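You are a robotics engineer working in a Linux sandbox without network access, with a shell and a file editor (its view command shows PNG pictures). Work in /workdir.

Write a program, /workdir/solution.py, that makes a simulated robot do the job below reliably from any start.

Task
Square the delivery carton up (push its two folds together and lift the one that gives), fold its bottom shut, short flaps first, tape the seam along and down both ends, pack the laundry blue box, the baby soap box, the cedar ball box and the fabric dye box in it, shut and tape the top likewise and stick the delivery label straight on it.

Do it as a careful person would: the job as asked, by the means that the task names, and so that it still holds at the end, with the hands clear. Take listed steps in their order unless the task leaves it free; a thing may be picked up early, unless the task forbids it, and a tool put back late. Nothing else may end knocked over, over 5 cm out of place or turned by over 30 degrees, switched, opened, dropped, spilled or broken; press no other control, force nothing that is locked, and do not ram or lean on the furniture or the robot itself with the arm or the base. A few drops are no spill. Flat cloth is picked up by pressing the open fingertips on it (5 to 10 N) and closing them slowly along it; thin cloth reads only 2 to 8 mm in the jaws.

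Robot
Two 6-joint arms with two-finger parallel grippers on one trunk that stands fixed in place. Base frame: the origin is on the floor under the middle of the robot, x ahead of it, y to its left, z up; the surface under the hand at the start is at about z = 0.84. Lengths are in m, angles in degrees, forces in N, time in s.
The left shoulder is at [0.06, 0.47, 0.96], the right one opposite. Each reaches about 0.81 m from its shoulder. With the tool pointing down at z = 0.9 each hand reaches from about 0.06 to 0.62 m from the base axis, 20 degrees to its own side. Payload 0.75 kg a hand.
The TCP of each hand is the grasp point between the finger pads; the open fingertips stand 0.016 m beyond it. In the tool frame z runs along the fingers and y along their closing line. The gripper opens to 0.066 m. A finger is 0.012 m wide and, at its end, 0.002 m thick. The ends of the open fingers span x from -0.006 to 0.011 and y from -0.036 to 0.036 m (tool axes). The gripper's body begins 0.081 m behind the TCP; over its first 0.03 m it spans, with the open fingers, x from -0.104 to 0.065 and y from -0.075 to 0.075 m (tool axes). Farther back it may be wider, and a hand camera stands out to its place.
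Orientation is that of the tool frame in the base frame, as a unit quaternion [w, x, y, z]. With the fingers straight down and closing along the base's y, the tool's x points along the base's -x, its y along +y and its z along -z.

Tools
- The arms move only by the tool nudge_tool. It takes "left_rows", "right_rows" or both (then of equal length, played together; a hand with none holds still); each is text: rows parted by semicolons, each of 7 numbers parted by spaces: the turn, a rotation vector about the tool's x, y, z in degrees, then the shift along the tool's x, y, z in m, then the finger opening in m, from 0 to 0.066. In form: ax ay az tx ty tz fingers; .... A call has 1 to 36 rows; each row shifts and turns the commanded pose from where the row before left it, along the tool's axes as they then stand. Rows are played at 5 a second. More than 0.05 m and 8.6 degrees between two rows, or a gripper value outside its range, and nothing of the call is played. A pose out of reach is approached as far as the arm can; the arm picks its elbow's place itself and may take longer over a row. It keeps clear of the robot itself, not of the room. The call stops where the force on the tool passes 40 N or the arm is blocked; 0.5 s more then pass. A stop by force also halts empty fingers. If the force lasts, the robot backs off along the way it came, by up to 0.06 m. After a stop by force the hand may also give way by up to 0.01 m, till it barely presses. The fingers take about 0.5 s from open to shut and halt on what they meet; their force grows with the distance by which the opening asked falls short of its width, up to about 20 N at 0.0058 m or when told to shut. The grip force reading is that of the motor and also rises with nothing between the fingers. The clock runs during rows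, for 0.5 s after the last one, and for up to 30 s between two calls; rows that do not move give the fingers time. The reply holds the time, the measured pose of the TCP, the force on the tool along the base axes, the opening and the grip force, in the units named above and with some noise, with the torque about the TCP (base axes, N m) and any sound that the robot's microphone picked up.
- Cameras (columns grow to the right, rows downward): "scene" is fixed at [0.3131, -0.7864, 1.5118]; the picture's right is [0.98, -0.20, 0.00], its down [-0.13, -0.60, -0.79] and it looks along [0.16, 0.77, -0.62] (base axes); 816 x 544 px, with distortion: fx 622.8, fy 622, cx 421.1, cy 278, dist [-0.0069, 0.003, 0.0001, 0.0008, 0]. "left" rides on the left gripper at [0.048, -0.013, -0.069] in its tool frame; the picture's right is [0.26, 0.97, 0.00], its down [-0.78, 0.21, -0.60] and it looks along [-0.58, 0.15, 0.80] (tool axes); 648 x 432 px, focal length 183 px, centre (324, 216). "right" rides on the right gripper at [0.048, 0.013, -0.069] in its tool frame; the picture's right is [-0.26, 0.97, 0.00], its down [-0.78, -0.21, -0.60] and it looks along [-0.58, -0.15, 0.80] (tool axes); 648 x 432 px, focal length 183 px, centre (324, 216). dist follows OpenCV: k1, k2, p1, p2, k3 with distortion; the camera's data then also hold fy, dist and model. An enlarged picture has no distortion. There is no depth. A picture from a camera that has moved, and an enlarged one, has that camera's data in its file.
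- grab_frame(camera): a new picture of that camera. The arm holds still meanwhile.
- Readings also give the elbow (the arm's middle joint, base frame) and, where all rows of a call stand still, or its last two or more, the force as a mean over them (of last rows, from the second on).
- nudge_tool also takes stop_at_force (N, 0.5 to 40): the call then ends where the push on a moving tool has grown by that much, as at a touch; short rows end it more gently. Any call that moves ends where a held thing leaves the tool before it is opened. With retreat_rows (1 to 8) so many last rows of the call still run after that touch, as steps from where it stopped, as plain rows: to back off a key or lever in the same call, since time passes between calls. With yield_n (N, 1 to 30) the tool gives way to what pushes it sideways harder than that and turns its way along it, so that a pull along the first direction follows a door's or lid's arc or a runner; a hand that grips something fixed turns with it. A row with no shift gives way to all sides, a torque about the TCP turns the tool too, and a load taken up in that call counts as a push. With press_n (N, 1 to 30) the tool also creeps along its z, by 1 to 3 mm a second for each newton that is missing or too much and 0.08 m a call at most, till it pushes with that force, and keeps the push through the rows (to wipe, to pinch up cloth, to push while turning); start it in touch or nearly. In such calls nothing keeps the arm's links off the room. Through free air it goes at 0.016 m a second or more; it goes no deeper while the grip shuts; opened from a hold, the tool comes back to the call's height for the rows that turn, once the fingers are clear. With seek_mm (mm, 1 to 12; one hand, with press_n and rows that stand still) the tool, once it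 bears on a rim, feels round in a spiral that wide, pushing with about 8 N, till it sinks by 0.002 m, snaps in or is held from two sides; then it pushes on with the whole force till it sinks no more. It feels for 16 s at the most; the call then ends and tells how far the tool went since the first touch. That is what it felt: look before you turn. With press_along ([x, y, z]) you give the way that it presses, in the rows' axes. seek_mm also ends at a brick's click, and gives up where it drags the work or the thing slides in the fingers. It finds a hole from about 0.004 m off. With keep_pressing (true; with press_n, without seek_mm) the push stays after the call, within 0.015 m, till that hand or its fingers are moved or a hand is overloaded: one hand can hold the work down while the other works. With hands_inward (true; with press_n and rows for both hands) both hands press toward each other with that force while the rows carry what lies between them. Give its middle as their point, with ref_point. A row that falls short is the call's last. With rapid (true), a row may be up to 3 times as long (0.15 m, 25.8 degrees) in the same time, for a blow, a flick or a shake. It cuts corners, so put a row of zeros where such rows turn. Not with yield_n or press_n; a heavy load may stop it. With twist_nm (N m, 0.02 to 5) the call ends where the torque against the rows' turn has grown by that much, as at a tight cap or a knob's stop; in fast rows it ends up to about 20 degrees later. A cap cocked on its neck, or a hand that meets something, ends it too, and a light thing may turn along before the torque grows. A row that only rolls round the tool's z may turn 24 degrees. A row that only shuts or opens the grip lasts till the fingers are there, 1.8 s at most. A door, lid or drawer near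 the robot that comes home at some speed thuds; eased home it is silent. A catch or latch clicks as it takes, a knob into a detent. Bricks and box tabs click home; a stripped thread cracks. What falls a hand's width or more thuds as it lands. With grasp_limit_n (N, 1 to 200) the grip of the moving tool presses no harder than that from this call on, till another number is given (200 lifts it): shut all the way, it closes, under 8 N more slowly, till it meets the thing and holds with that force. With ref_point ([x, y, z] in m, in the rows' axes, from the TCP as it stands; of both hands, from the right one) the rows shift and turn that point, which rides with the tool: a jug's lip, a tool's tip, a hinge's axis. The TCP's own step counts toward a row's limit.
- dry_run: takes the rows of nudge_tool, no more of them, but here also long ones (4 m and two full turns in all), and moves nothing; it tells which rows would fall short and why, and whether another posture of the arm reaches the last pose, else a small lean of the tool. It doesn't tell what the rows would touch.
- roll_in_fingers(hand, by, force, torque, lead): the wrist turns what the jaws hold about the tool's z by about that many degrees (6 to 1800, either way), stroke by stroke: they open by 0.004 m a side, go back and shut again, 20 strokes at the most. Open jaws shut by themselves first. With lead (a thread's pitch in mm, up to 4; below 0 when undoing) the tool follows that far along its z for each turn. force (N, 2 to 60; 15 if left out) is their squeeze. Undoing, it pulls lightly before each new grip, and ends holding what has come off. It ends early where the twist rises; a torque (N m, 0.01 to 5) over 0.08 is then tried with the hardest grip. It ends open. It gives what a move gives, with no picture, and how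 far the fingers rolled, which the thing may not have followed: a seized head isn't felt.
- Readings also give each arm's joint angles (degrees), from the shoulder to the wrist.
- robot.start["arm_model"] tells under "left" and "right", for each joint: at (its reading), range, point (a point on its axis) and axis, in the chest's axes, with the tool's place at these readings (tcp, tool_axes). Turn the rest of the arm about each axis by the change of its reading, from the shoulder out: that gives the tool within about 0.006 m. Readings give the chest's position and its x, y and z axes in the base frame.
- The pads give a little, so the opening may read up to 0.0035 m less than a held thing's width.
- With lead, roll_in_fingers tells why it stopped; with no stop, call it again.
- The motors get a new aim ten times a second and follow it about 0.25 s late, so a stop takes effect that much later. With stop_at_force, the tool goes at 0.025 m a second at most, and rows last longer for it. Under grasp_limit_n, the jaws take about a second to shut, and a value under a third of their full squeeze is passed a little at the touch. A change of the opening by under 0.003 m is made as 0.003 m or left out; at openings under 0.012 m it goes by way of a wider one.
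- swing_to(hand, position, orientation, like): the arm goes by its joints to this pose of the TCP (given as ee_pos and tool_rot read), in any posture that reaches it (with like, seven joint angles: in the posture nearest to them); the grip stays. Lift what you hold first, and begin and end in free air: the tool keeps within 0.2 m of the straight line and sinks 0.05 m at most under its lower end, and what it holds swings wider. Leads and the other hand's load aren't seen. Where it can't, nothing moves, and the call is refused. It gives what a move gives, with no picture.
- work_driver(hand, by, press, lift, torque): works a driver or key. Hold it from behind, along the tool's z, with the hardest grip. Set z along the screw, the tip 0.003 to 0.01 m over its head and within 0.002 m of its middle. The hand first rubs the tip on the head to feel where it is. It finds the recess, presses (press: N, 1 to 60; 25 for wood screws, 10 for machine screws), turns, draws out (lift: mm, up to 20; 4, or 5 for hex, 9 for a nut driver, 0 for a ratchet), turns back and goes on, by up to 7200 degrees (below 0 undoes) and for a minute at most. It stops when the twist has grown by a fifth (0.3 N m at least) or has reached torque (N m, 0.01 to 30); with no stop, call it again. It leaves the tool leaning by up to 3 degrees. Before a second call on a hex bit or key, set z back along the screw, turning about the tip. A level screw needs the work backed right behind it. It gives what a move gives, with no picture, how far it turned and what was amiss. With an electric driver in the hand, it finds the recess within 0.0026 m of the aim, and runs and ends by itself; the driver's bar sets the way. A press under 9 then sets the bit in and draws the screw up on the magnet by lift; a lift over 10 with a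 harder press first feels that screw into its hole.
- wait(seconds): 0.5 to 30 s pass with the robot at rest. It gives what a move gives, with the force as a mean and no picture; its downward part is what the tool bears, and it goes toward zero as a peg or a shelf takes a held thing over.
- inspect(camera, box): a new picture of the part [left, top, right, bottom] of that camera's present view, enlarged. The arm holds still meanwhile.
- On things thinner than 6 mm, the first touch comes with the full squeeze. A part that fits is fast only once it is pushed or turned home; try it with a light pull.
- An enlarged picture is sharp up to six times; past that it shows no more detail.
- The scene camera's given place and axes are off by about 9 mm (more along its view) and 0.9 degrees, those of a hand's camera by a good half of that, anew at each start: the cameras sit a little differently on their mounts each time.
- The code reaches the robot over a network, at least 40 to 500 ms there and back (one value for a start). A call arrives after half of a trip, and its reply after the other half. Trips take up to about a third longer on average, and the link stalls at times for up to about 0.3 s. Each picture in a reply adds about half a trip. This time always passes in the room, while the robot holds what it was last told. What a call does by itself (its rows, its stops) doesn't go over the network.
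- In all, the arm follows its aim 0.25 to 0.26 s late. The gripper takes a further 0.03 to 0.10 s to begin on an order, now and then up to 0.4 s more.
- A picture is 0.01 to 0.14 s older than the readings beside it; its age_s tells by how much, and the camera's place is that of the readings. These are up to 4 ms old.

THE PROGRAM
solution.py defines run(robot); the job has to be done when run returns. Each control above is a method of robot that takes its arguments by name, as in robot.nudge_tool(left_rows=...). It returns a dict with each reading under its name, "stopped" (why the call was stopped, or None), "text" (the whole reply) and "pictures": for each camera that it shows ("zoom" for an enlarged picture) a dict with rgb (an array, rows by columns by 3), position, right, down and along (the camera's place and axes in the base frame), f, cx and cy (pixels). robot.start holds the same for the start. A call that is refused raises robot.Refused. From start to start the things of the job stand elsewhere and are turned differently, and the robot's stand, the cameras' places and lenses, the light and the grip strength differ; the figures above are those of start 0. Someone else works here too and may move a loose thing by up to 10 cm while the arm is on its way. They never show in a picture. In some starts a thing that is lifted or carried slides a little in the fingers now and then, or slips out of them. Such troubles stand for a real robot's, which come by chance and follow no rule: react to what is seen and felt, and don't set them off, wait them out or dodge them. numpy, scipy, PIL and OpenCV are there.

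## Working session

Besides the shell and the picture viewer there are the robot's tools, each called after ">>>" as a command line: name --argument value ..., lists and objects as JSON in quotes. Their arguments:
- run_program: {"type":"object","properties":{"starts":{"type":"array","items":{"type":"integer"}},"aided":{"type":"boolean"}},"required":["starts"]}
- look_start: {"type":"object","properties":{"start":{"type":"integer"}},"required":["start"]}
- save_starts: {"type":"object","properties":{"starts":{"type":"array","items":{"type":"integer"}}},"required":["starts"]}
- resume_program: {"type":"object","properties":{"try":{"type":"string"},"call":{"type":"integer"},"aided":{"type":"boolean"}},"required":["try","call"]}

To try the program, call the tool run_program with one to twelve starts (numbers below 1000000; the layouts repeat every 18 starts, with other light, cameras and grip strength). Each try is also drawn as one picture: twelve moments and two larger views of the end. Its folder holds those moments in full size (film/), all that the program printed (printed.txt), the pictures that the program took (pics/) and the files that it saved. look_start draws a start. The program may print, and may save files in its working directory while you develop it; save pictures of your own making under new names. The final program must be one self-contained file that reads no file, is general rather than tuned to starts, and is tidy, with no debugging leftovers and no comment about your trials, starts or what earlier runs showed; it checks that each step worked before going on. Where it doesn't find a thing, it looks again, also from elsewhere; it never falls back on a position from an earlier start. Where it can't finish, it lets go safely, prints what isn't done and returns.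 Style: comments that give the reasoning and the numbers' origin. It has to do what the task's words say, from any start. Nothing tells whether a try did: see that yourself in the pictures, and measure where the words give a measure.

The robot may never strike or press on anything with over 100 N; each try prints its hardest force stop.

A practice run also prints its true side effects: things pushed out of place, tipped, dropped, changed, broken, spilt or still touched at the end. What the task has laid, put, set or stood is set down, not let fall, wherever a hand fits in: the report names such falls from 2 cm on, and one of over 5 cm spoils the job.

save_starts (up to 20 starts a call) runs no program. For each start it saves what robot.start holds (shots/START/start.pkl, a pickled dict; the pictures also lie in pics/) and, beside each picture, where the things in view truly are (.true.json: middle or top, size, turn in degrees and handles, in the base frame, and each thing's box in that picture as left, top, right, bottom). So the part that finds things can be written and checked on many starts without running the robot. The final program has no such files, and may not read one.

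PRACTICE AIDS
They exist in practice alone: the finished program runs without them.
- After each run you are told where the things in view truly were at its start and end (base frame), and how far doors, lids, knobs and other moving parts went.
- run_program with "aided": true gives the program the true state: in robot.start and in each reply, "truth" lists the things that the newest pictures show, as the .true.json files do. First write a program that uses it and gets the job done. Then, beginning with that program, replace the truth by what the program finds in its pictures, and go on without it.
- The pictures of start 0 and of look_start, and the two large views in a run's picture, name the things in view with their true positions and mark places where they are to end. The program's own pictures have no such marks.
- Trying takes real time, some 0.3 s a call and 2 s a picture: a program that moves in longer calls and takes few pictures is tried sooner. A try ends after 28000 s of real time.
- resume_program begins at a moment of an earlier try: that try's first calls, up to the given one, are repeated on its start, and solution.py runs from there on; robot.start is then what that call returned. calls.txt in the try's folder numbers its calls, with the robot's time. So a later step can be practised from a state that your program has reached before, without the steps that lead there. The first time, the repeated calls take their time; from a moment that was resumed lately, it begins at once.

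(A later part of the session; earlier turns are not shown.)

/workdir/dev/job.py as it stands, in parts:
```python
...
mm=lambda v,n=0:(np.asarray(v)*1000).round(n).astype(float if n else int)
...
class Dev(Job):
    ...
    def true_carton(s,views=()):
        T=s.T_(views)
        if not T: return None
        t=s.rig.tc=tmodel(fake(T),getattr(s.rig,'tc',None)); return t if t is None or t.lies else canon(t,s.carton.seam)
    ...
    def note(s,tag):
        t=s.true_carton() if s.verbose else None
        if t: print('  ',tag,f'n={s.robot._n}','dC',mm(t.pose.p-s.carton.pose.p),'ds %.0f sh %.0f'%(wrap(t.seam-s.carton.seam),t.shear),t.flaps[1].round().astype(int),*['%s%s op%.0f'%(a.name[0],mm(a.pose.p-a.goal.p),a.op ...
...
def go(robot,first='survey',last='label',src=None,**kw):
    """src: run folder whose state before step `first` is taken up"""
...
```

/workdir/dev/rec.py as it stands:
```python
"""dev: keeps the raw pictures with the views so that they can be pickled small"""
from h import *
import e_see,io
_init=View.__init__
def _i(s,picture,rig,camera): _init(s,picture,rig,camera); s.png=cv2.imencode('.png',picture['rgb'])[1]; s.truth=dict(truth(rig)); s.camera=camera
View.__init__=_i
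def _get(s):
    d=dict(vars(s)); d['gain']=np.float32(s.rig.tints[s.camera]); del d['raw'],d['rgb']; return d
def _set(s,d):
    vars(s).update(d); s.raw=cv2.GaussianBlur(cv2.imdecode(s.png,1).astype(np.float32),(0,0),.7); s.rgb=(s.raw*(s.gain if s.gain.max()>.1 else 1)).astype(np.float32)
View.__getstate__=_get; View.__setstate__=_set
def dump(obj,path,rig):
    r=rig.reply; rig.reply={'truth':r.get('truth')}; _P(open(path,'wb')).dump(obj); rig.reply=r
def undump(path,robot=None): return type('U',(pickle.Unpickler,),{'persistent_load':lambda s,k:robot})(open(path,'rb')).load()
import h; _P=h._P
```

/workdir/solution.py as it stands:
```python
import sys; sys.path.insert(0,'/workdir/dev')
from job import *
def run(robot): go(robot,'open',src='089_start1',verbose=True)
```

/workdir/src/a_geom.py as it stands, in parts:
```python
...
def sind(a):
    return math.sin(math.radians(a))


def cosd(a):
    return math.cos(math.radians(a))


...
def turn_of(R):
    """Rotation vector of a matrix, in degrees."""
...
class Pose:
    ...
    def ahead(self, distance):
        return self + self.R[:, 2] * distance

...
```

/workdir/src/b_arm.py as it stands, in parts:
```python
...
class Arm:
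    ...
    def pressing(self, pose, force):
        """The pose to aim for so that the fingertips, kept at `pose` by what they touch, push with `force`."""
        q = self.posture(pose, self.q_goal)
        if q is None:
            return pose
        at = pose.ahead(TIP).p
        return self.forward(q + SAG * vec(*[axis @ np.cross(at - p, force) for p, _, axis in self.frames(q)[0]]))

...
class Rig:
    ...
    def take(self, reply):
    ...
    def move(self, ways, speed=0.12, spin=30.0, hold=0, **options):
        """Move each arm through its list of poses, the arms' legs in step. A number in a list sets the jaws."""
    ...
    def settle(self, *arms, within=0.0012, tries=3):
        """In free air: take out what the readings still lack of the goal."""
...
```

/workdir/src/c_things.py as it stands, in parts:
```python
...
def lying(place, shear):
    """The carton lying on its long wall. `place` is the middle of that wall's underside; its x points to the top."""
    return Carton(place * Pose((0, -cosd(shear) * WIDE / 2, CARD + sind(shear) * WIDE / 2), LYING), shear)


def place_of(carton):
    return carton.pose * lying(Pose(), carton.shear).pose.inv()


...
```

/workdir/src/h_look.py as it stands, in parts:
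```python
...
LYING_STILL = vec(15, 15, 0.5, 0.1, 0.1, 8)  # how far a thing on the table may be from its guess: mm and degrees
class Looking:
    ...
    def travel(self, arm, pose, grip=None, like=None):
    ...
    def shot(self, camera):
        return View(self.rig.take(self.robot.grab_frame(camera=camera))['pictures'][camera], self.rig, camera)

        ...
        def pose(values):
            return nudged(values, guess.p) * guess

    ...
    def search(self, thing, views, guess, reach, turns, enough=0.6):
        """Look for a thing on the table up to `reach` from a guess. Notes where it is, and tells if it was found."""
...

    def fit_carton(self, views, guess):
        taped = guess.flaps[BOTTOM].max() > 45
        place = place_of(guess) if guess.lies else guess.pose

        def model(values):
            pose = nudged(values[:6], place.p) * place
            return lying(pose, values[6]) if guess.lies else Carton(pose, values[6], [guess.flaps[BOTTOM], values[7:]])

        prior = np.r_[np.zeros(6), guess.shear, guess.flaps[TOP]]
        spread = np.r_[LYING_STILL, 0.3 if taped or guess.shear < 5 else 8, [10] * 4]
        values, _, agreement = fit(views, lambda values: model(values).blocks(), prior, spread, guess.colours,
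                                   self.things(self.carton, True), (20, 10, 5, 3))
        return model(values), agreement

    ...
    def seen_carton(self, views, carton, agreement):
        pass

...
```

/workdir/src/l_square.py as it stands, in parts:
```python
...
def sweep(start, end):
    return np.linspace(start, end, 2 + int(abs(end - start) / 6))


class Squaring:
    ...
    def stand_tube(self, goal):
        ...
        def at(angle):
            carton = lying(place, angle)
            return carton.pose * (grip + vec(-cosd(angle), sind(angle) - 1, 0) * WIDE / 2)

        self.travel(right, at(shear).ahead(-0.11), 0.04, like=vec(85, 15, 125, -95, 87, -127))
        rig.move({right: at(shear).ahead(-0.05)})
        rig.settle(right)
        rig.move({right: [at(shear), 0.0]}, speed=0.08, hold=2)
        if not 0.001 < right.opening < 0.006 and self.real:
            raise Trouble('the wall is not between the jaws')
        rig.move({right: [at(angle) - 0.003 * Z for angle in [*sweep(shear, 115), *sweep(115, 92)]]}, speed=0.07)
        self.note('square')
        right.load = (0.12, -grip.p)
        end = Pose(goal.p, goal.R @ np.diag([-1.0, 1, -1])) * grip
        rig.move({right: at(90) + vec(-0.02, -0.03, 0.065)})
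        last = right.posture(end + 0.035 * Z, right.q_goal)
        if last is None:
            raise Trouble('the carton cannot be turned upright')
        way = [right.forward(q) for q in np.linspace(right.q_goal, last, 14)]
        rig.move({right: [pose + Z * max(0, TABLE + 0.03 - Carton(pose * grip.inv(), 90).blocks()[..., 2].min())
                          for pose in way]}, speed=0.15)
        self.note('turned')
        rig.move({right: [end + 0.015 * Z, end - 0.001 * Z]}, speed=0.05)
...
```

```bash
cd /workdir; cat runs/030*/solution.py; cat runs/030*/printed.txt; sed -n 1,100p runs/090*/calls.txt | cut -c1-110 | sed -n 78,112p
```

```text
import sys; sys.path.insert(0,'/workdir/dev')
from h import *
def run(robot):
    g=rig0(robot); L,R=g.arms; g.scene_pic=loadpic('/workdir/start0/pics/000_scene.png')
    g.move({L:L.goal+vec(-.04,0,.08),R:R.goal+vec(0,-.03,.05)}); pic(g); tshow(g)
    c=tmodel(g); C=c.pose
    travel(g,L,Pose((.3,.2,1.1),aim(-40,45)),room(c))
    m=list(c.walls())[2][0]
    RR=axes(C.R[:,2],C.R[:,1])
    G=tip(C(m+Z*(-.0505+.009)),RR)
    travel(g,R,G.ahead(-.11),room(c)); g.settle(R); print(R.q)
    g.move({R:(G,.04)}); g.settle(R); show(g,'at',R); pic(g,'right'); tshow(g)
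    g.move({R:0.0},hold=2); show(g,'shut',R); tshow(g); pic(g); save(g,'pinch')
    s0=c.shear
    def at(s,dy,dz=0): return G+vec(0,dy-.15*(cosd(s)-cosd(s0)),.15*(sind(s)-sind(s0))+dz)
    g.move({R:at(s0,0,.015)},speed=.05); tshow(g,'up')
    g.move({R:at(s0,-.09,.015)}); tshow(g,'right')
    g.move({R:at(s0,-.09)},speed=.05); tshow(g,'down')
    for s1,s2 in ((s0,110),(110,130),(130,146),(146,120),(120,90)):
        g.move({R:[at(s,-.09,-.004) for s in np.linspace(s1,s2,8)]},speed=.08); show(g,str(s2),R); tshow(g)
    pic(g); save(g,'bent')
 n=3 C=[ 0.45  -0.111  0.919] seam=92 h=[ 1.    0.03 -0.  ] bbf=0 btf=-1 bw=102 fbf=-0 lbf=-0 lw=78 rbf=-0 rtf=-0 rw=78
[  85.87   15.67  127.37  -94.69   86.59 -126.95]
at n=9 r p=[ 0.393 -0.143 0.992] err=[-0.3 -0.1 -0.5] F=[ -5. -10.  4.] op=0.04
 n=10 C=[ 0.45  -0.111  0.919] seam=92 h=[ 1.    0.03 -0.  ] bbf=0 btf=-1 bw=102 fbf=-0 ftf=0 lbf=-0 ltf=1 lw=78 rbf=-0 rtf=-0 rw=78
shut n=11 r p=[ 0.394 -0.142 0.993] err=[1. 1.1 0.6] F=[ -5. -10.  3.] op=0.0029
 n=11 C=[ 0.45  -0.111  0.919] seam=91 h=[ 1.    0.02 -0.  ] bbf=0 btf=-1 bw=102 fbf=0 ftf=0 lbf=-0 ltf=1 lw=78 rbf=-0 rtf=-0 rw=78
saved pinch 030_start0 call 12
up n=13 C=[ 0.449 -0.113  0.929] seam=91 h=[ 1.    0.02 -0.01] bbf=0 btf=-1 bw=102 fbf=0 ftf=0 lbf=-0 ltf=1 lw=78 rbf=-0 rtf=-0 rw=78
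right n=14 ? bbf=0 btf=-1 bw=102 fbf=0 ftf=0 lbf=-0 ltf=1 lw=78 rbf=-0 rtf=-0 rw=78
down n=15 ? bbf=0 btf=-1 bw=102 fbf=0 ftf=0 lbf=-0 ltf=1 lw=78 rbf=-0 rtf=-0 rw=78
110 n=16 r p=[ 0.392 -0.151 0.987] err=[-1.2 -0.2 4.1] F=[-2. -8. 7.] op=0.0029
 n=16 ? bbf=0 btf=-1 bw=70 fbf=0 ftf=0 lbf=-0 ltf=1 lw=110 rbf=-0 rtf=-0 rw=110
130 n=17 r p=[ 0.392 -0.105 0.96 ] err=[-1.6 0.9 3.2] F=[ -3. -10.  6.] op=0.0029
 n=17 ? bbf=0 btf=-1 bw=49 fbf=0 ftf=0 lbf=-0 ltf=1 lw=131 rbf=-0 rtf=-0 rw=131
146 n=18 r p=[ 0.392 -0.073 0.949] err=[-1.6 4.8 23.3] F=[-4. -9. 20.] op=0.0055
 n=18 ? bbf=1 btf=-1 bw=45 fbf=0 ftf=0 lbf=-0 ltf=1 lw=135 rbf=-0 rtf=-0 rw=135
120 n=19 r p=[ 0.393 -0.126 0.975] err=[-0.5 1.2 3.5] F=[ 4. 12. -4.] op=0.0029
 n=19 ? bbf=1 btf=-1 bw=59 fbf=0 ftf=0 lbf=-0 ltf=1 lw=121 rbf=-0 rtf=-0 rw=121
90 n=20 r p=[ 0.393 -0.199 0.996] err=[-0.2 3.  3.9] F=[ 4. 12. -4.] op=0.0029
 n=20 ? bbf=1 btf=-1 bw=88 fbf=0 ftf=0 lbf=-0 ltf=1 lw=92 rbf=-0 rtf=-0 rw=92
saved bent 030_start0 call 21
78 111.5 s nudge_tool
79 113.1 s nudge_tool
80 114.2 s swing_to
81 115.8 s swing_to
82 115.9 s grab_frame
83 117.8 s swing_to
84 117.9 s grab_frame
85 118.1 s grab_frame
86 119.8 s nudge_tool
87 122.4 s swing_to
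88 123.4 s swing_to
89 124.7 s nudge_tool
90 125.5 s nudge_tool
91 126.3 s nudge_tool
92 128.9 s nudge_tool
93 134.7 s nudge_tool
94 136.1 s nudge_tool
95 143.9 s nudge_tool
96 145.4 s nudge_tool
97 147.8 s nudge_tool
98 149.4 s nudge_tool
99 150.5 s swing_to
100 150.6 s grab_frame
```

View /workdir/runs/090_start1/film.png

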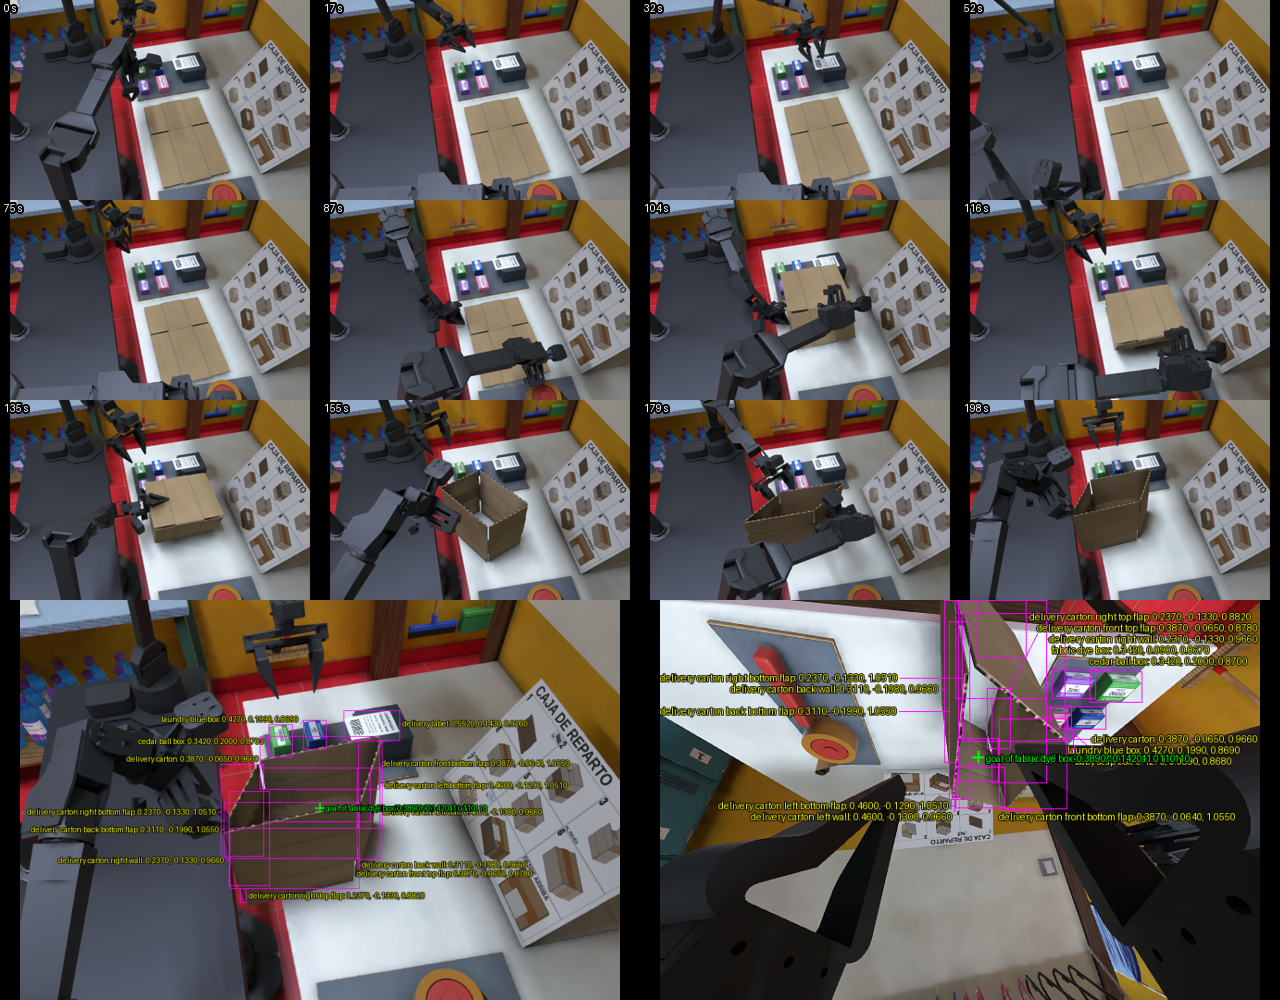

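```bash
cd /workdir; cat src/n_tape.py src/o_turn.py
```

```text
from m_close import *
# ---------------------------------------------------------------- taping

TAIL = LID - 0.051


def gun_at(roller, seam, lean):
    """The gun with its roller at a point, for taping toward the heading `seam`; at lean 0 its handle is upright."""
    ahead = rot_z(seam) @ X
    x, y = -cosd(lean) * Z - sind(lean) * ahead, sind(lean) * Z - cosd(lean) * ahead
    R = np.column_stack([x, y, np.cross(x, y)])
    return Pose(roller - R @ ROLLER, R)


def twisted(gun, force, give):
    """The gun turned about the grip by `give` degrees per N m of its own weight and of a force on its roller."""
    grip, axis = gun(HANDLE), gun.R[:, 2]
    torque = np.cross(gun(ROLLER) - grip, force) + np.cross(gun((0.02, 0, 0)) - grip, -1.7 * Z)
    return gun.turned(give * axis * (axis @ torque), grip)


class Taping:
    """Takes the tape gun, tapes the seam that faces up, and lays the gun down."""

    def over_handle(self, gun, along, depth):
        """The right tool over the handle of the lying gun, its TCP that far below the handle's axis."""
        return Pose(gun((along, HANDLE[1], -depth)), aim(heading(gun.R[:, 0]), 90))

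    def reach_for_gun(self, along, depth, above, opening):
        """Bring the right hand over the lying gun's handle, and see from there that it has not been moved."""
        for _ in range(4):
            self.travel(self.right, self.over_handle(self.gun.pose, along, depth) + above * Z, opening, vec(0, 0, 90, 0, 90, 0))
            if self.stays(self.gun, self.right, 0.006):
                return self.over_handle(self.gun.pose, along, depth)
            self.see(self.gun, self.right, 0.3, 75)
        raise Trouble('the tape gun does not stay where it was seen')

    def slide_gun(self, goal):
        """Take the lying gun's handle between the fingertips and slide it over its board."""
        rig, right = self.rig, self.right
        start, end = self.reach_for_gun(-0.052, 0.004, 0.08, OPEN), self.over_handle(goal, -0.052, 0.004)
        rig.move({right: start + 0.035 * Z}, speed=0.08)
        rig.settle(right)
        rig.move({right: start}, speed=0.06)
        rig.settle(right)
        rig.move({right: 0.0}, hold=2)
        rig.move({right: end}, speed=0.06)
        rig.move({right: [0.05, end + 0.07 * Z]})
        self.gun.pose = goal
        self.see(self.gun, right, 0.3, 75)

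    def overhanging(self, y):
        """The gun at that y, lying with the place where it is held 22 mm out over the table's edge."""
        point = vec(self.table_edge - 0.022 - HANDLE[0], y, 0)
        return Pose(point + Z * (self.support(point + ROLL) + self.gun.size[2] / 2))

    def take_gun(self):
        """Between the fingertips the gun would swing down. So its handle is drawn out over the table's edge and
        taken at the fingers' roots, where it lies against the hand."""
        rig, right, gun = self.rig, self.right, self.gun
        for _ in range(3):
            goal = self.overhanging(gun.pose.p[1])
            if abs(gun.pose(HANDLE)[0] - goal(HANDLE)[0]) < 0.008 and abs(heading(gun.pose.R[:, 0])) < 12:
                break
            self.slide_gun(goal)
        deep = self.reach_for_gun(HANDLE[0], 0.053, 0.125, OPEN)
        rig.move({right: (deep + 0.03 * Z, 0.05)}, speed=0.08)
        rig.settle(right)
        rig.move({right: deep}, speed=0.04)
        rig.settle(right, tries=1)
        rig.move({right: 0.0}, hold=3)
        self.carry(right, gun, 0.2)
        rig.move({right: deep + 0.12 * Z}, speed=0.06)
        self.note('gun up')
        # It can slide and swing in the plane of the jaws, which the left camera sees from the side.
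        self.travel(right, Pose(self.carton.pose.p * (0, 1, 0) + (0.27, -0.13, 1.1), aim(0, 90)))
        self.watch(self.left, (right.pose * gun.in_hand).p, 0.26, -15, 10)
        self.see_held(gun, 'left', 'right', 'scene')

    def lay_gun(self, place):
        rig, right = self.rig, self.right
        deep = place * self.gun.in_hand.inv()
        self.travel(right, deep + 0.1 * Z, like=vec(0, 0, 90, 0, 90, 0))
        rig.move({right: deep + 0.025 * Z}, speed=0.08)
        rig.settle(right)
        rig.move({right: deep}, speed=0.03)
        self.let_go(self.gun)
        self.gun.pose = place
        rig.move({right: [0.05, deep + 0.11 * Z]}, speed=0.08)

    def hold_lid(self, along):
        """The left fingers come down astride the seam and hold both long flaps shut."""
        carton, rig, left = self.carton, self.rig, self.left

        def at(angle, dip):
            point = carton.flap(NEAR, angle)((along, 0.056, CARD / 2))
            _, half, z = carton.pose.inv()(point)
            pose = tip(carton.pose((along, 0, z + 0.004)), aim(carton.seam - 180, dip))
            return left.pressing(pose, -Z * np.interp(angle, (52, 90), (0, 19))), min(OPEN, max(2 * half - 0.004, 0.03))

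        dip = next((dip for dip in range(50, 30, -4) if left.stretch(at(45, dip)[0] + 0.025 * Z) < REACH), 30)
        self.travel(left, at(45, dip)[0] + 0.025 * Z, OPEN)
        rig.settle(left)
        rig.move({left: [at(angle, dip) for angle in sweep(50, 90)]}, speed=0.06, hold=1)

    def roller(self, x, z, facing, lean, force):
        """The right tool's pose with the roller pressing on the carton at (x, z) of its seam's plane.

        `facing` is the surface's direction: -90 the right wall, 0 the lid, 90 the left wall. The gun twists about
        the grip by 8 degrees per N m, wrist and pads together, and the arm gives by 1 mm for 0.8 N."""
        carton = self.carton
        normal = carton.pose.R @ vec(sind(facing), 0, cosd(facing))
        gun = gun_at(carton.pose((x, 0, z)) + normal * ROLLER_RADIUS, carton.seam, lean)
        return twisted(gun, normal * force, -8) * self.gun.in_hand.inv() - normal * force / 800

    def over_the_top(self, start, end):
        """Postures from one call of `roller` to another, across the place where the wrist is straight.

        Keeping the gun upright there would spin the forearm into its stop. So the forearm's roll goes evenly from
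        the one value to the other, and the gun may lean sideways meanwhile; its roller stays where it should be."""
        right, ahead = self.right, self.carton.pose.R[:, 0]
        first, last = (min(right.postures(self.roller(*end_)), key=lambda q: abs(q[3] - 90), default=None)
                       for end_ in (start, end))
        if first is None or last is None:
            raise Trouble('the gun cannot be brought round the first edge')
        point, postures = self.gun.in_hand(ROLLER), []
        for share in np.linspace(0, 1, 2 + int((end[3] - start[3]) / 7)):
            wanted, q = self.roller(*(vec(*start) + share * (vec(*end) - start))), first + share * (last - first)

            def miss(change):
                pose = right.forward(q + np.insert(change, 3, 0))
                spin = turn_of(pose.R @ wanted.R.T)
                clear = unit(Z - ahead) * 0.025 * math.radians(norm(spin))  # a roller that leans dips one rim
                return [*(pose(point) - wanted(point) - clear) * 1000, spin[2], spin @ np.cross(Z, ahead)]

            postures.append(q + np.insert(least_squares(miss, np.zeros(5)).x, 3, 0))
        return postures

    def roll(self, *stations, speed=0.05, tries=4):
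        """Move the roller through stations, steering it by the joints' readings.

        The force readings are all friction. How hard the roller presses shows in how far the soft arm is held
        back; at the first station it goes deeper till that is right, and it keeps correcting from there."""
        right, carton = self.right, self.carton
        for index, station in enumerate(stations):
            x, z, facing, _, force = station
            normal = carton.pose.R @ vec(sind(facing), 0, cosd(facing))
            for _ in range(tries if index == 0 else 1):
                self.rig.move({right: self.roller(*station) + self.steer}, speed=speed)
                is_at, sent_to = ((pose * self.gun.in_hand)(ROLLER) for pose in (right.pose, right.goal))
                miss = (carton.pose((x, 0, z)) + normal * ROLLER_RADIUS
                        - twisted(right.pose * self.gun.in_hand, normal * force, 3)(ROLLER))
                if force:
                    sunk = miss @ normal
                    lever = np.cross(is_at - right.pose.p, normal) @ right.pose.R[:, 2]
                    lacking = force * (1 / 800 + math.radians(4.9) * lever ** 2) - (is_at - sent_to) @ normal
                    miss = miss - normal * (sunk + (lacking if sunk < 0.008 else 0))
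                self.steer = np.clip(self.steer + 0.7 * miss, -0.02, 0.02)
                self.look((x, z, is_at, miss))
                if norm(miss) < 0.003:
                    break

    def tape_seam(self):
        self.hold_lid(0.072)
        self.tape_first_wall()
        self.tape_lid()
        self.tape_last_wall()

    def tape_first_wall(self):
        rig, right = self.rig, self.right
        self.steer = np.zeros(3)
        self.travel(right, self.roller(-END - 0.05, LID + 0.01, -90, -48, 0), like=vec(0, 0, 90, 90, 60, 110))
        self.see_held(self.gun, 'left', 'right', 'scene')
        self.roll((-END - 0.01, TAIL, -90, -55, 0))
        self.roll(*[(-END, z, -90, -55, 6.5) for z in (TAIL, LID - 0.03, LID - 0.009)], speed=0.04)
        start, end = (-END - 0.002, LID, -70, -35, 0), (-END + 0.006, LID + 0.005, 0, 30, 0)
        rig.move({right: self.roller(*start)}, speed=0.06)
        rig.follow({right: self.over_the_top(start, end)})
        self.steer = np.zeros(3)
        self.roll(end)

    def tape_lid(self):
        carton, rig, left = self.carton, self.rig, self.left
        self.roll(*[(x, LID, 0, lean, 5) for x, lean in ((-END + 0.008, 30), (-0.07, 21), (-0.03, 12))], tries=2)
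        # The tape holds the flaps now. The left hand makes way and holds the carton beside the tape,
        # because the tape's pull would tip it over.
        beside = self.beside_seam()
        rig.move({left: [left.pose + carton.pose.R @ vec(0.02, 0, 0.012), (beside + 0.02 * Z, 0.0)]}, speed=0.08)
        rig.settle(left)
        rig.move({left: [beside, left.pressing(beside, -14 * Z)]}, speed=0.05)
        self.roll(*[(x, LID, 0, lean, 5) for x, lean in ((0.015, 18), (0.06, 24), (END - 0.013, 30))], tries=1)
        self.steer = np.zeros(3)
        carton.flaps[TOP] = 90

    def beside_seam(self):
        return tip(self.carton.pose((0.09, -0.064, LID + 0.005)), aim(self.carton.seam - 222, 21))

    def tape_last_wall(self):
        """Pressed end on, the gun tends to swing aside between the jaws till its roll lies against the hand.
        If it has done so, the wall is taped again with the gun as it then sits."""
        carton, rig, left, right = self.carton, self.rig, self.left, self.right
        self.roll((END, LID + 0.005, 15, 50, 0), (END + 0.004, LID + 0.003, 55, 75, 0), tries=1)
        for _ in range(3):
            self.roll((END + 0.006, LID - 0.008, 90, 85, 0))
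            self.roll(*[(END, z, 90, 85, 5.5) for z in (LID - 0.012, LID - 0.03, TAIL)], speed=0.03)
            self.roll((END + 0.008, TAIL, 90, 85, 0), tries=1)
            before = self.gun.in_hand
            self.see_held(self.gun, 'left', 'right', 'scene')
            if abs(self.gun.in_hand(ROLLER)[2] - before(ROLLER)[2]) < 0.006:
                break
        # The blade cuts the tape once the gun is about 0.1 m from where it last stuck.
        off = self.roller(END, TAIL, 90, 85, 0)
        rig.move({right: [off + carton.pose.R @ vec(0.025, 0.025, 0.02), off + carton.pose.R @ vec(0.025, 0.07, 0.135)]}, speed=0.08)
        self.look((0, 0, X, X * 0))
        beside = self.beside_seam()
        rig.move({left: [beside + 0.015 * Z, beside + carton.pose.R @ vec(0.05, -0.01, 0.04)]})
from n_tape import *
# ---------------------------------------------------------------- turning the carton over


class Turning:
    def turn_over(self, place):
        """Hold the taped carton between both hands by its end walls, roll it over, and set it down at `place`.

        The hands are 150 mm across and have to clear the table both before and after, which is 180 mm apart in the
        carton's axes. So the jaws are upright, and the axis lies midway between the two."""
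        carton, rig = self.carton, self.rig
        pivot = vec(0, 0, (LID - HINGE[0] - FLAP) / 2)

        def hand(arm, axis, roll, out=0.0):
            seam = heading(axis.R[:, 0])
            R = aim(seam + 180 if arm is self.left else min(seam, max(carton.seam, WRIST_LIMIT)), 0, 90 - roll * arm.side)
            return tip(axis((arm.side * (END + out), 0, 0)), R)

        def squeezing(axis, roll, force=9.0):
            return {arm: arm.pressing(hand(arm, axis, roll), -axis.R[:, 0] * arm.side * force) for arm in rig.arms}

        def bear(stations, speed):
            ways = [squeezing(*station) for station in stations]
            rig.move({arm: [way[arm] for way in ways] for arm in rig.arms}, speed=speed, spin=25)

        start = Pose(carton.pose(pivot), rot_z(carton.seam))
        end = Pose(vec(*place.p[:2], TABLE + LID - pivot[2]), place.R)
        for arm, like in ((self.right, vec(0, 45, 85, 70, 110, -45)), (self.left, vec(-65, 35, 110, -10, -55, 95))):
            self.travel(arm, hand(arm, start, 0, 0.03) + 0.025 * Z, 0.032, like)
        rig.move({arm: hand(arm, start, 0, 0.012) for arm in rig.arms}, speed=0.06)
        rig.settle(*rig.arms)
        rig.move({arm: hand(arm, start, 0) for arm in rig.arms}, speed=0.03)
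        bear([(start, 0, force) for force in (3, 6, 9)], 0.03)
        self.note('squeezed')
        bear([(start + height * Z, 0) for height in (0.015, 0.03, 0.045)], 0.05)
        self.note('lifted')
        for a in (0, 60, 120):
            bear([(start + 0.045 * Z, roll) for roll in range(a + 5, a + 61, 5)], 0.08)
            self.note('rolled')
        # With the jaws upright again, the carton can turn between them as on hinges.
        bear([(start.toward(end, share) + 0.045 * Z, 180) for share in np.linspace(0, 1, 7)[1:]], 0.06)
        bear([(end + height * Z, 180) for height in (0.03, 0.015, 0.006, 0)], 0.03)
        self.note('down')
        bear([(end, 180, force) for force in (6, 3, 0)], 0.03)
        rig.move({arm: [hand(arm, end, 180, 0.015) + 0.003 * Z, hand(arm, end, 180, 0.035) + 0.04 * Z] for arm in rig.arms},
                 speed=0.06)
        self.carton = Carton(Pose(vec(*place.p[:2], TABLE + LID), place.R), 90, [[90] * 4, [0] * 4])
        self.note('off')
```

```bash
cd /workdir; cat src/p_pack.py src/q_label.py
```

```text
from o_turn import *
# ---------------------------------------------------------------- packing

SPREAD = -39  # where the long flaps rest after spreading
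LEAN = 18  # the right hand holds a box leaning this far along it, so that its camera block fits in the carton


class Packing:
    def spread_long_flaps(self):
        """The hand is as wide as the carton, so both long flaps are bent outward first, at once for balance.

        A finger's edge lies across each flap's rim and presses toward the crease, so that friction holds it there."""
        carton, rig, left, right = self.carton, self.rig, self.left, self.right

        def at(arm, angle, share, dip):
            if arm is left:
                flap, R, edge = carton.flap(FAR, angle), aim(carton.seam - 207, dip), vec(0.0155, -0.035, -0.008)
            else:
                flap, R, edge = carton.flap(NEAR, angle), aim(carton.seam - 90, 58), vec(0.0155, 0, -0.008)
            pose = Pose(flap((-0.082 * arm.side, FLAP, -CARD / 2)) - R @ edge, R)
            force = flap.R @ vec(0, -np.interp(-angle, (20, 65), (5, 1)), 0.76 * crease_force(-angle))
            return arm.pressing(pose, force * share)

        dip = next((dip for dip in range(50, 32, -3) if left.stretch(at(left, -45, 1, dip)) < REACH), 32)
        inward = {arm: carton.pose.R[:, 1] * arm.side for arm in rig.arms}
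        for arm in (right, left):
            self.travel(arm, at(arm, 0, 0, dip) + 0.025 * Z + 0.004 * inward[arm], OPEN)
        rig.settle(*rig.arms)
        rig.move({arm: at(arm, 0, 0, dip) + 0.003 * Z for arm in rig.arms}, speed=0.04)
        self.note(f'hook {dip}')
        for a, b in ((0, -58),):
            rig.move({arm: [at(arm, angle, 1, dip) for angle in sweep(a, b)] for arm in rig.arms}, speed=0.05)
            self.note(f'spread {b}')
        self.dwell()
        rig.move({arm: [at(arm, angle, 0, dip) + 0.004 * Z for angle in sweep(-58, -30)] + [at(arm, -30, 0, dip) + 0.03 * Z]
                  for arm in rig.arms}, speed=0.08)
        carton.flaps[TOP, [FAR, NEAR]] = SPREAD

    def box_grip(self, box):
        """How the left hand takes the box: by its rear half, with the camera block trailing."""
        left = self.left
        others = self.blocks(without=box)
        options = []
        for flip, dip, skew, bank in itertools.product((0, 180), (50, 45, 55), (0, 8, -8, 16, -16), (0, 8, -8)):
            frame = box.pose * Pose(R=rot_z(flip))
            pose = tip(frame((-0.014, 0, box.size[2] / 2 - 0.021)), frame.R @ rot_x(bank) @ aim(skew, dip, 180))
            way = [pose + 0.07 * Z, pose + 0.035 * Z, pose]
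            for course in left.courses(way):
                gap = min(gap_to(left, q, others) for q in course)
                options.append((1000 * min(gap, 0.01) - abs(skew) / 6 - abs(bank) / 3 - abs(dip - 50) / 6
                                - 500 * max(0, max(map(left.stretch, way)) - REACH), frame, pose, course[0], gap, dip, skew, bank))
        if not options:
            raise Trouble(f'the {box.name} is out of reach')
        _, box.pose, pose, like, *info = max(options, key=lambda option: option[0])
        print('pick', box.name, info, like.round(), left.stretch(pose))
        return pose, like

    def pick_box(self, box):
        rig, left = self.rig, self.left
        for _ in range(4):
            pose, like = self.box_grip(box)
            self.travel(left, pose + 0.07 * Z, OPEN, like)
            seen = box.pose
            if self.stays(box, left):
                break
            self.see(box, left)
        else:
            raise Trouble(f'the {box.name} does not stay where it was seen')
        pose = box.pose * seen.inv() * pose
        rig.move({left: pose + 0.03 * Z}, speed=0.1)
        rig.settle(left)
        rig.move({left: [pose, 0.0]}, speed=0.05, hold=2)
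        self.carry(left, box, 0.06)
        rig.move({left: pose + 0.07 * Z}, speed=0.08)

    def hand_over(self, box):
        """Only the right arm reaches down into the carton; it takes the box from the left hand by its other half."""
        rig, left, right = self.rig, self.left, self.right
        grip = tip(vec(0.021, 0, box.size[2] / 2 - 0.012), aim(180, 90 - LEAN))
        place = Pose((min(self.table_edge + 0.03, 0.35), 0.0, 1.04), rot_z(-90) @ rot_y(12))
        self.travel(left, place * box.in_hand.inv())
        rig.settle(left)
        self.travel(right, (left.pose * box.in_hand * grip).ahead(-0.06), OPEN, like=vec(60, 0, 90, 0, 90, -20))
        self.see_held(box, 'left', 'right')
        take = left.pose * box.in_hand * grip
        rig.move({right: take.ahead(-0.03)}, speed=0.06)
        rig.settle(right)
        rig.move({right: [take, 0.0]}, speed=0.04, hold=2)
        self.let_go(box)
        self.carry(right, box, 0.06)
        rig.move({left: [OPEN, left.goal - box.pose.R[:, 0] * 0.07]})

    def stow(self, box, end, side):
        """Set the box down in a quarter of the carton. The hand leans toward the middle both ways."""
        carton, rig, right = self.carton, self.rig, self.right
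        floor = 2 * CARD - LID

        self.see_held(box, 'right', 'left')

        def at(x, y, height):
            R = rot_x(15 * side) @ rot_z(90 + 90 * end)
            return carton.pose * Pose((x * end, y * side, floor + box.size[2] / 2 + height), R) * box.in_hand.inv()

        way = [at(0.04, 0.022, 0.1), at(0.046, 0.028, 0.05), at(0.046, 0.032, 0.012)]
        self.travel(right, way[0], like=vec(40, 0, 90, 0, 90, -13 + 90 * end))
        rig.settle(right)
        rig.move({right: way[1]}, speed=0.08)
        rig.settle(right)
        rig.move({right: way[2]}, speed=0.04)
        self.note('low')
        self.let_go(box)
        rig.move({right: float(box.size[1] + 0.008)}, hold=1)
        rig.move({right: way[1::-1]}, speed=0.08)
        box.pose = carton.pose * Pose((0.046 * end, 0.032 * side, floor + box.size[2] / 2))
from p_pack import *
# ---------------------------------------------------------------- the label

PINCH = 0.012  # how far onto the label the fingertips go


class Labelling:
    def take_label(self):
        """Pinch the end that stands out over the feeder. The hand dips so that its rail clears the board."""
        self.see(self.label, self.left)
        rig, left, label = self.rig, self.left, self.label.pose
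        at = tip(label((PINCH - LABEL[0] / 2, 0, 0)), label.R @ aim(0, 18, 90))
        self.travel(left, at + label.R @ vec(-0.035, 0, 0.012), 0.022, like=vec(-50, 30, 100, -75, -54, 136))
        rig.move({left: at + label.R @ vec(-0.022, 0, 0)})
        rig.settle(left)
        rig.move({left: [at, 0.0]}, speed=0.04, hold=2)
        rig.move({left: [at + label.R @ vec(*step) for step in ((-0.01, 0, 0.02), (-0.07, 0, 0.06), (-0.13, 0, 0.1))]},
                 speed=0.05)
        self.label.pose = None
        self.held['left'] = aim(0, 18, 90).T @ vec(0.085, 0, -0.05) + vec((-0.04, 0, TIP), (0.04, 0, TIP))

    def stick_label(self):
        """The label goes lengthwise on the near long flap, as the instruction sheet shows it.

        Its free end hangs 50 mm down, 85 mm ahead of the fingers. That end is set down first and the hand sinks
        backward. The right fingers keep it in place while the left ones slide off the glue, and press it down all
        over; wiping would drag the carton along."""
        carton, rig, left, right = self.carton, self.rig, self.left, self.right
        y = 0.036

        def holding(x, height):
            return tip(carton.pose((x, y, LID + height)), aim(carton.seam - 180, 22, 90))

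        def dab(x, height, force=0):
            return right.pressing(tip(carton.pose((x, y, LID + 0.003 + height)), aim(carton.seam, 55)), -force * Z)

        def press(*places):
            rig.move({right: [pose for x in places for pose in (dab(x, 0.012), dab(x, 0, 7), dab(x, 0, 7), dab(x, 0.012))]},
                     speed=0.04)

        self.travel(left, holding(0.028, 0.085))
        rig.move({left: holding(0.028, 0.062)})
        rig.settle(left)
        self.tl('over')
        rig.move({left: [holding(0.028, 0.048), holding(0.038, 0.028), holding(0.043, 0.011)]}, speed=0.03)
        self.tl('laid')
        self.travel(right, dab(-0.047, 0.04), 0.054)
        rig.settle(right)
        press(-0.047, -0.028, -0.009)
        rig.move({right: dab(-0.009, 0, 6)}, speed=0.04)
        rig.move({left: [0.008, holding(0.07, 0.011), holding(0.13, 0.04)]}, speed=0.03)
        self.held['left'] = ()
        self.tl('off')
        rig.move({right: dab(-0.009, 0.012)}, speed=0.04)
        press(0.009, 0.028, 0.047)
        rig.move({right: 0.016})
        press(0.047, 0.028, 0.009, -0.009, -0.028, -0.047)
        rig.move({right: dab(-0.047, 0.06)})
        self.tl('pressed')
```

```bash
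cd /workdir; cat > /tmp/e.py <<'EOF'
import re
p='src/l_square.py'; s=open(p).read()
old=s[s.index("        rig.move({right: [at(angle) - 0.003 * Z"):s.index("        right.load = (0.12")]
new='''        # Bent to their stop at 135 degrees, the corners come to rest square. The table's friction holds the lower wall.
        for shift, press in ((-0.035, 6), (0, 9), (0, 12)):
            place = place + shift * Y
            rig.move({right: at(shear) + 0.004 * Z}, speed=0.08)
            rig.move({right: [right.pressing(at(angle), -press * Z) for angle in [*sweep(shear, 135), 135, *sweep(135, 92)]]},
                     speed=0.07)
            rig.move({right: at(90) + 0.012 * Z}, speed=0.06)
            views = [self.shot(camera) for camera in ('left', 'scene')]
            self.carton = lying(place + 0.012 * Z, 85)
            carton, agreement = self.fit_carton(views, self.carton, vec(5, 15, 3, 1, 1, 2))
            self.seen_carton(views, carton, agreement)
            shear = carton.shear if agreement > 0.6 else 80
            if shear > 85:
                break
'''
s=s.replace(old,new).replace("at(90) + vec(-0.02, -0.03, 0.065)","at(90) + vec(-0.02, 0, 0.065)")
open(p,'w').write(s)
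p='src/h_look.py'; s=open(p).read()
s=s.replace("def fit_carton(self, views, guess):","def fit_carton(self, views, guess, spread=LYING_STILL):").replace("np.r_[LYING_STILL, 0.3 if","np.r_[spread, 0.3 if")
open(p,'w').write(s)
EOF
python3 /tmp/e.py
cat > dev/drv.py <<'EOF'
"""python3 dev/drv.py STEP [LAST] [RUN] [k=v...]: writes solution.py that resumes before STEP of the newest run that has it; prints the resume arguments"""
import sys,glob,os,re
A=[a for a in sys.argv[1:] if '=' not in a]; kw=''.join(', '+a for a in sys.argv[1:] if '=' in a)
step=A[0]; last=next((a for a in A[1:] if not a[0].isdigit()),'label'); run=next((a for a in A[1:] if a[0].isdigit()),'')
src=''
if step!='survey':
    d=os.path.dirname(sorted(glob.glob(f'/workdir/runs/{run}*/before_{step}.pkl'))[-1]); src=os.path.basename(d)
    txt=open(d+'/printed.txt').read(); m=re.search(rf'== {step} call (\d+)',txt) or re.search(r'== end call (\d+)',txt)
    base=re.search(r'#base (\d+)',open(d+'/solution.py').read()); n=int(m[1])-1+(int(base[1]) if base else 0)
    print(f'resume try={src} call={n}')
else: n=0
open('/workdir/solution.py','w').write(f"import sys; sys.path.insert(0,'/workdir/dev')  #base {n}\nfrom job import *\ndef run(robot): go(robot,{step!r},{last!r},src={src!r}{kw})\n")
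EOF
echo "#base 58" >> runs/090_start1/solution.py; python3 dev/drv.py stand verbose=True; cat solution.py; sed -n 56,62p runs/090*/calls.txt
```

```text
resume try=090_start1 call=85
import sys; sys.path.insert(0,'/workdir/dev')  #base 85
from job import *
def run(robot): go(robot,'stand','label',src='090_start1', verbose=True)
56 74.7 s grab_frame
57 76.4 s swing_to
58 76.5 s grab_frame
59 78.2 s swing_to
60 79.4 s swing_to
61 81.0 s nudge_tool
62 82.8 s swing_to
```

>>> resume_program --try "090_start1" --call 85 --aided true

```text
start 1: the program ran to its end; ended at 231 s after 59 calls; force stops 0; side effects: none; picture: runs/091_start1/film.png
truly, at the start (base frame, m): laundry blue box middle [0.427, 0.199, 0.869], turned -90.0 degrees; delivery carton inside top [0.4, -0.115, 0.918], turned -90.0 degrees; baby soap box middle [0.427, 0.089, 0.868], turned -90.0 degrees; cedar ball box middle [0.342, 0.2, 0.87], turned -90.0 degrees; fabric dye box middle [0.342, 0.09, 0.867], turned -90.0 degrees; delivery label middle [0.552, 0.143, 0.926], turned -90.0 degrees; delivery carton left bottom flap middle [0.36, -0.08, 0.848], turned to 0.0 degrees (shut 90.0, open 0.0); delivery carton front bottom flap middle [0.356, -0.115, 0.842], turned to 0.0 degrees (shut 90.0, open 0.0); delivery carton left wall middle [0.445, -0.08, 0.848], turned to 2.0 degrees (shut 90.0, open 0.0); delivery carton back bottom flap middle [0.356, -0.265, 0.851], turned to 0.0 degrees (shut 90.0, open 0.0); goods board middle [0.472, 0.144, 0.845], turned -90.0 degrees; delivery carton right bottom flap middle [0.36, -0.3, 0.844], turned to -0.0 degrees (shut 90.0, open 0.0); delivery carton back wall middle [0.445, -0.265, 0.851], turned to 178.0 degrees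 (shut 90.0, open 0.0); delivery carton left top flap middle [0.53, -0.08, 0.848], turned to 0.0 degrees (shut 90.0, open 0.0); delivery carton front top flap middle [0.534, -0.115, 0.842], turned to 0.0 degrees (shut 90.0, open 0.0); label feeder middle [0.578, 0.143, 0.888], turned -90.0 degrees
truly, at the end (base frame, m): delivery carton middle [0.388, -0.073, 0.966], turned -178.0 degrees; laundry blue box middle [0.427, 0.199, 0.869], turned -90.0 degrees; delivery carton inside top [0.392, -0.149, 1.011], turned -178.0 degrees; baby soap box middle [0.426, 0.089, 0.868], turned -90.0 degrees; cedar ball box middle [0.342, 0.2, 0.87], turned -90.0 degrees; fabric dye box middle [0.341, 0.09, 0.867], turned -90.0 degrees; delivery label middle [0.552, 0.143, 0.926], turned -90.0 degrees; delivery carton front bottom flap middle [0.388, -0.072, 1.055], turned to -1.4 degrees (shut 90.0, open 0.0); delivery carton right bottom flap middle [0.24, -0.143, 1.051], turned to 0.2 degrees (shut 90.0, open 0.0); delivery carton back bottom flap middle [0.313, -0.207, 1.055], turned to -1.1 degrees (shut 90.0, open 0.0); delivery carton left bottom flap middle [0.462, -0.135, 1.051], turned to 1.4 degrees (shut 90.0, open 0.0); delivery carton right wall middle [0.239, -0.143, 0.966], turned to 57.4 degrees (shut 90.0, open 0.0); delivery carton back wall middle [0.313, -0.206, 0.966], turned to 122.6 degrees (shut 90.0, open 0.0); delivery carton left wall middle [0.462, -0.136, 0.966], turned to 57.4 degrees (shut 90.0, open 0.0); delivery carton front top flap middle [0.388, -0.072, 0.878], turned to -0.5 degrees (shut 90.0, open 0.0); delivery carton right top flap middle [0.239, -0.143, 0.882], turned to -0.0 degrees (shut 90.0, open 0.0)
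truly, parts that move: delivery carton left bottom flap turns from 90 (shut) to 0 (open) degrees: 0 at the start, 0 to 1.4 on the way, 1.4 at the end; delivery carton front bottom flap turns from 90 (shut) to 0 (open) degrees: 0 at the start, -1.6 to 1.5 on the way, -1.4 at the end; delivery carton left wall turns from 90 (shut) to 0 (open) degrees: 2 at the start, 2 to 130 on the way, 57.4 at the end; delivery carton back bottom flap turns from 90 (shut) to 0 (open) degrees: 0 at the start, -2.5 to 1.2 on the way, -1.1 at the end; delivery carton right bottom flap turns from 90 (shut) to 0 (open) degrees: -0 at the start, -0 to 1.9 on the way, 0.2 at the end; delivery carton back wall turns from 90 (shut) to 0 (open) degrees: 178 at the start, 50 to 178 on the way, 122.6 at the end; delivery carton left top flap turns from 90 (shut) to 0 (open) degrees: 0 at the start, 0 to 0 on the way, 0 at the end; delivery carton front top flap turns from 90 (shut) to 0 (open) degrees: 0 at the start, -2.4 to 0.9 on the way, -0.5 at the end
== stand call 1 t=0
[15] see carton 0.95 [ 463 -130  931] s 88 sh 70 [0 0 0 0] err [-0.2 -1.1 -0.5] -0.0 -0.1 [0 0 0 0]
[21] see carton 0.94 [ 464 -131  933] s 88 sh 70 [0 0 0 0] err [-0.2 -1.1 -0.9] 0.0 -0.0 [0 0 0 0]
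[27] see carton 0.94 [ 464 -129  932] s 88 sh 70 [0 0 0 0] err [-0.2 -1.2 -0.8] 0.0 -0.1 [0 0 0 0]
   turned n=29 dC [-78  -7  66] ds 33 sh 101 [1 1 0 0] l[-1  2  6] op66 r[0 1 0] op3
[38] see carton 0.86 [ 382 -166  966] s 121 sh 102 [1 1 0 3] err [-0.9 -0.3  0.1] -0.2 0.2 [0 0 0 3]
== short call 38 t=50
   short n=44 dC [-29 -16   0] ds 56 sh 144 [-2  1 -1  2] l[-4 -4 21] op66 r[ 1 -1  0] op66
[52] see carton 0.40 [ 363 -104  967] s 161 sh 102 [14 66 -4 65] err [ 4.9 39.   0.2] -20.5 -20.9 [16 65 -3 65]
[56] see carton 0.28 [ 367 -106  967] s 161 sh 105 [10 66 -8 65] err [ 8.3 36.9  0.3] -20.8 -17.5 [11 65 -7 65]
[60] see carton 0.29 [ 365 -106  967] s 161 sh 104 [10 66 -5 65] err [ 6.6 37.2  0.4] -21.0 -18.8 [11 65 -4 65]
TROUBLE the carton was not found as it should be call 60
Traceback (most recent call last):
  File "/workdir/dev/job.py", line 72, in go
    try: getattr(j,'step_'+name.rstrip('2'))()
         ~~~~~~~~~~~~~~~~~~~~~~~~~~~~~~~~~~~^^
  File "/workdir/src/z_job.py", line 38, in step_short
    self.fold_short_flaps()
    ~~~~~~~~~~~~~~~~~~~~~^^
  File "/workdir/src/m_close.py", line 37, in fold_short_flaps
    self.see_carton()
    ~~~~~~~~~~~~~~~^^
  File "/workdir/src/h_look.py", line 204, in see_carton
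    raise Trouble('the carton was not found as it should be')
a_geom.Trouble: the carton was not found as it should be
```

```bash
cd /workdir; cat > solution.py <<'EOF'
import sys; sys.path.insert(0,'/workdir/dev')  #base 85
from job import *
def run(robot):
    j=undump('/workdir/runs/090_start1/before_stand.pkl',robot); j.rig.take(robot.start); j.verbose=True
    rig,right=j.rig,j.right
    place, shear = place_of(j.carton), j.carton.shear
    grip = tip(vec(0, WIDE / 2 + CARD / 2, 0.009 - HINGE[0]), EYE)
    def at(angle):
        return lying(place, angle).pose * (grip + vec(-cosd(angle), sind(angle) - 1, 0) * WIDE / 2)
    j.travel(right, at(shear).ahead(-0.11), 0.04, like=vec(85, 15, 125, -95, 87, -127))
    rig.move({right: at(shear).ahead(-0.05)}); rig.settle(right)
    rig.move({right: [at(shear), 0.0]}, speed=0.08, hold=2); j.note('pinch')
    place = place -.035 * Y
    rig.move({right: at(shear) + 0.004 * Z}, speed=0.08); j.note('shift')
    def n(tag):
        j.shot('scene'); t=j.true_carton(); P=place_of(t); print(tag,'lower',mm(P.p-place.p),turn_of(P.R).round(1),'sh %.0f'%t.shear,'hand',mm(right.pose.p-right.goal.p),mm(right.pose.p-at(tag).p),right.opening)
    a=shear
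    for b in (70,80,90,105,120,135,120,105,92):
        rig.move({right: [right.pressing(at(angle), -6 * Z) for angle in sweep(a,b)]},speed=.07); n(b); a=b
EOF
```

```text
(no output)
```

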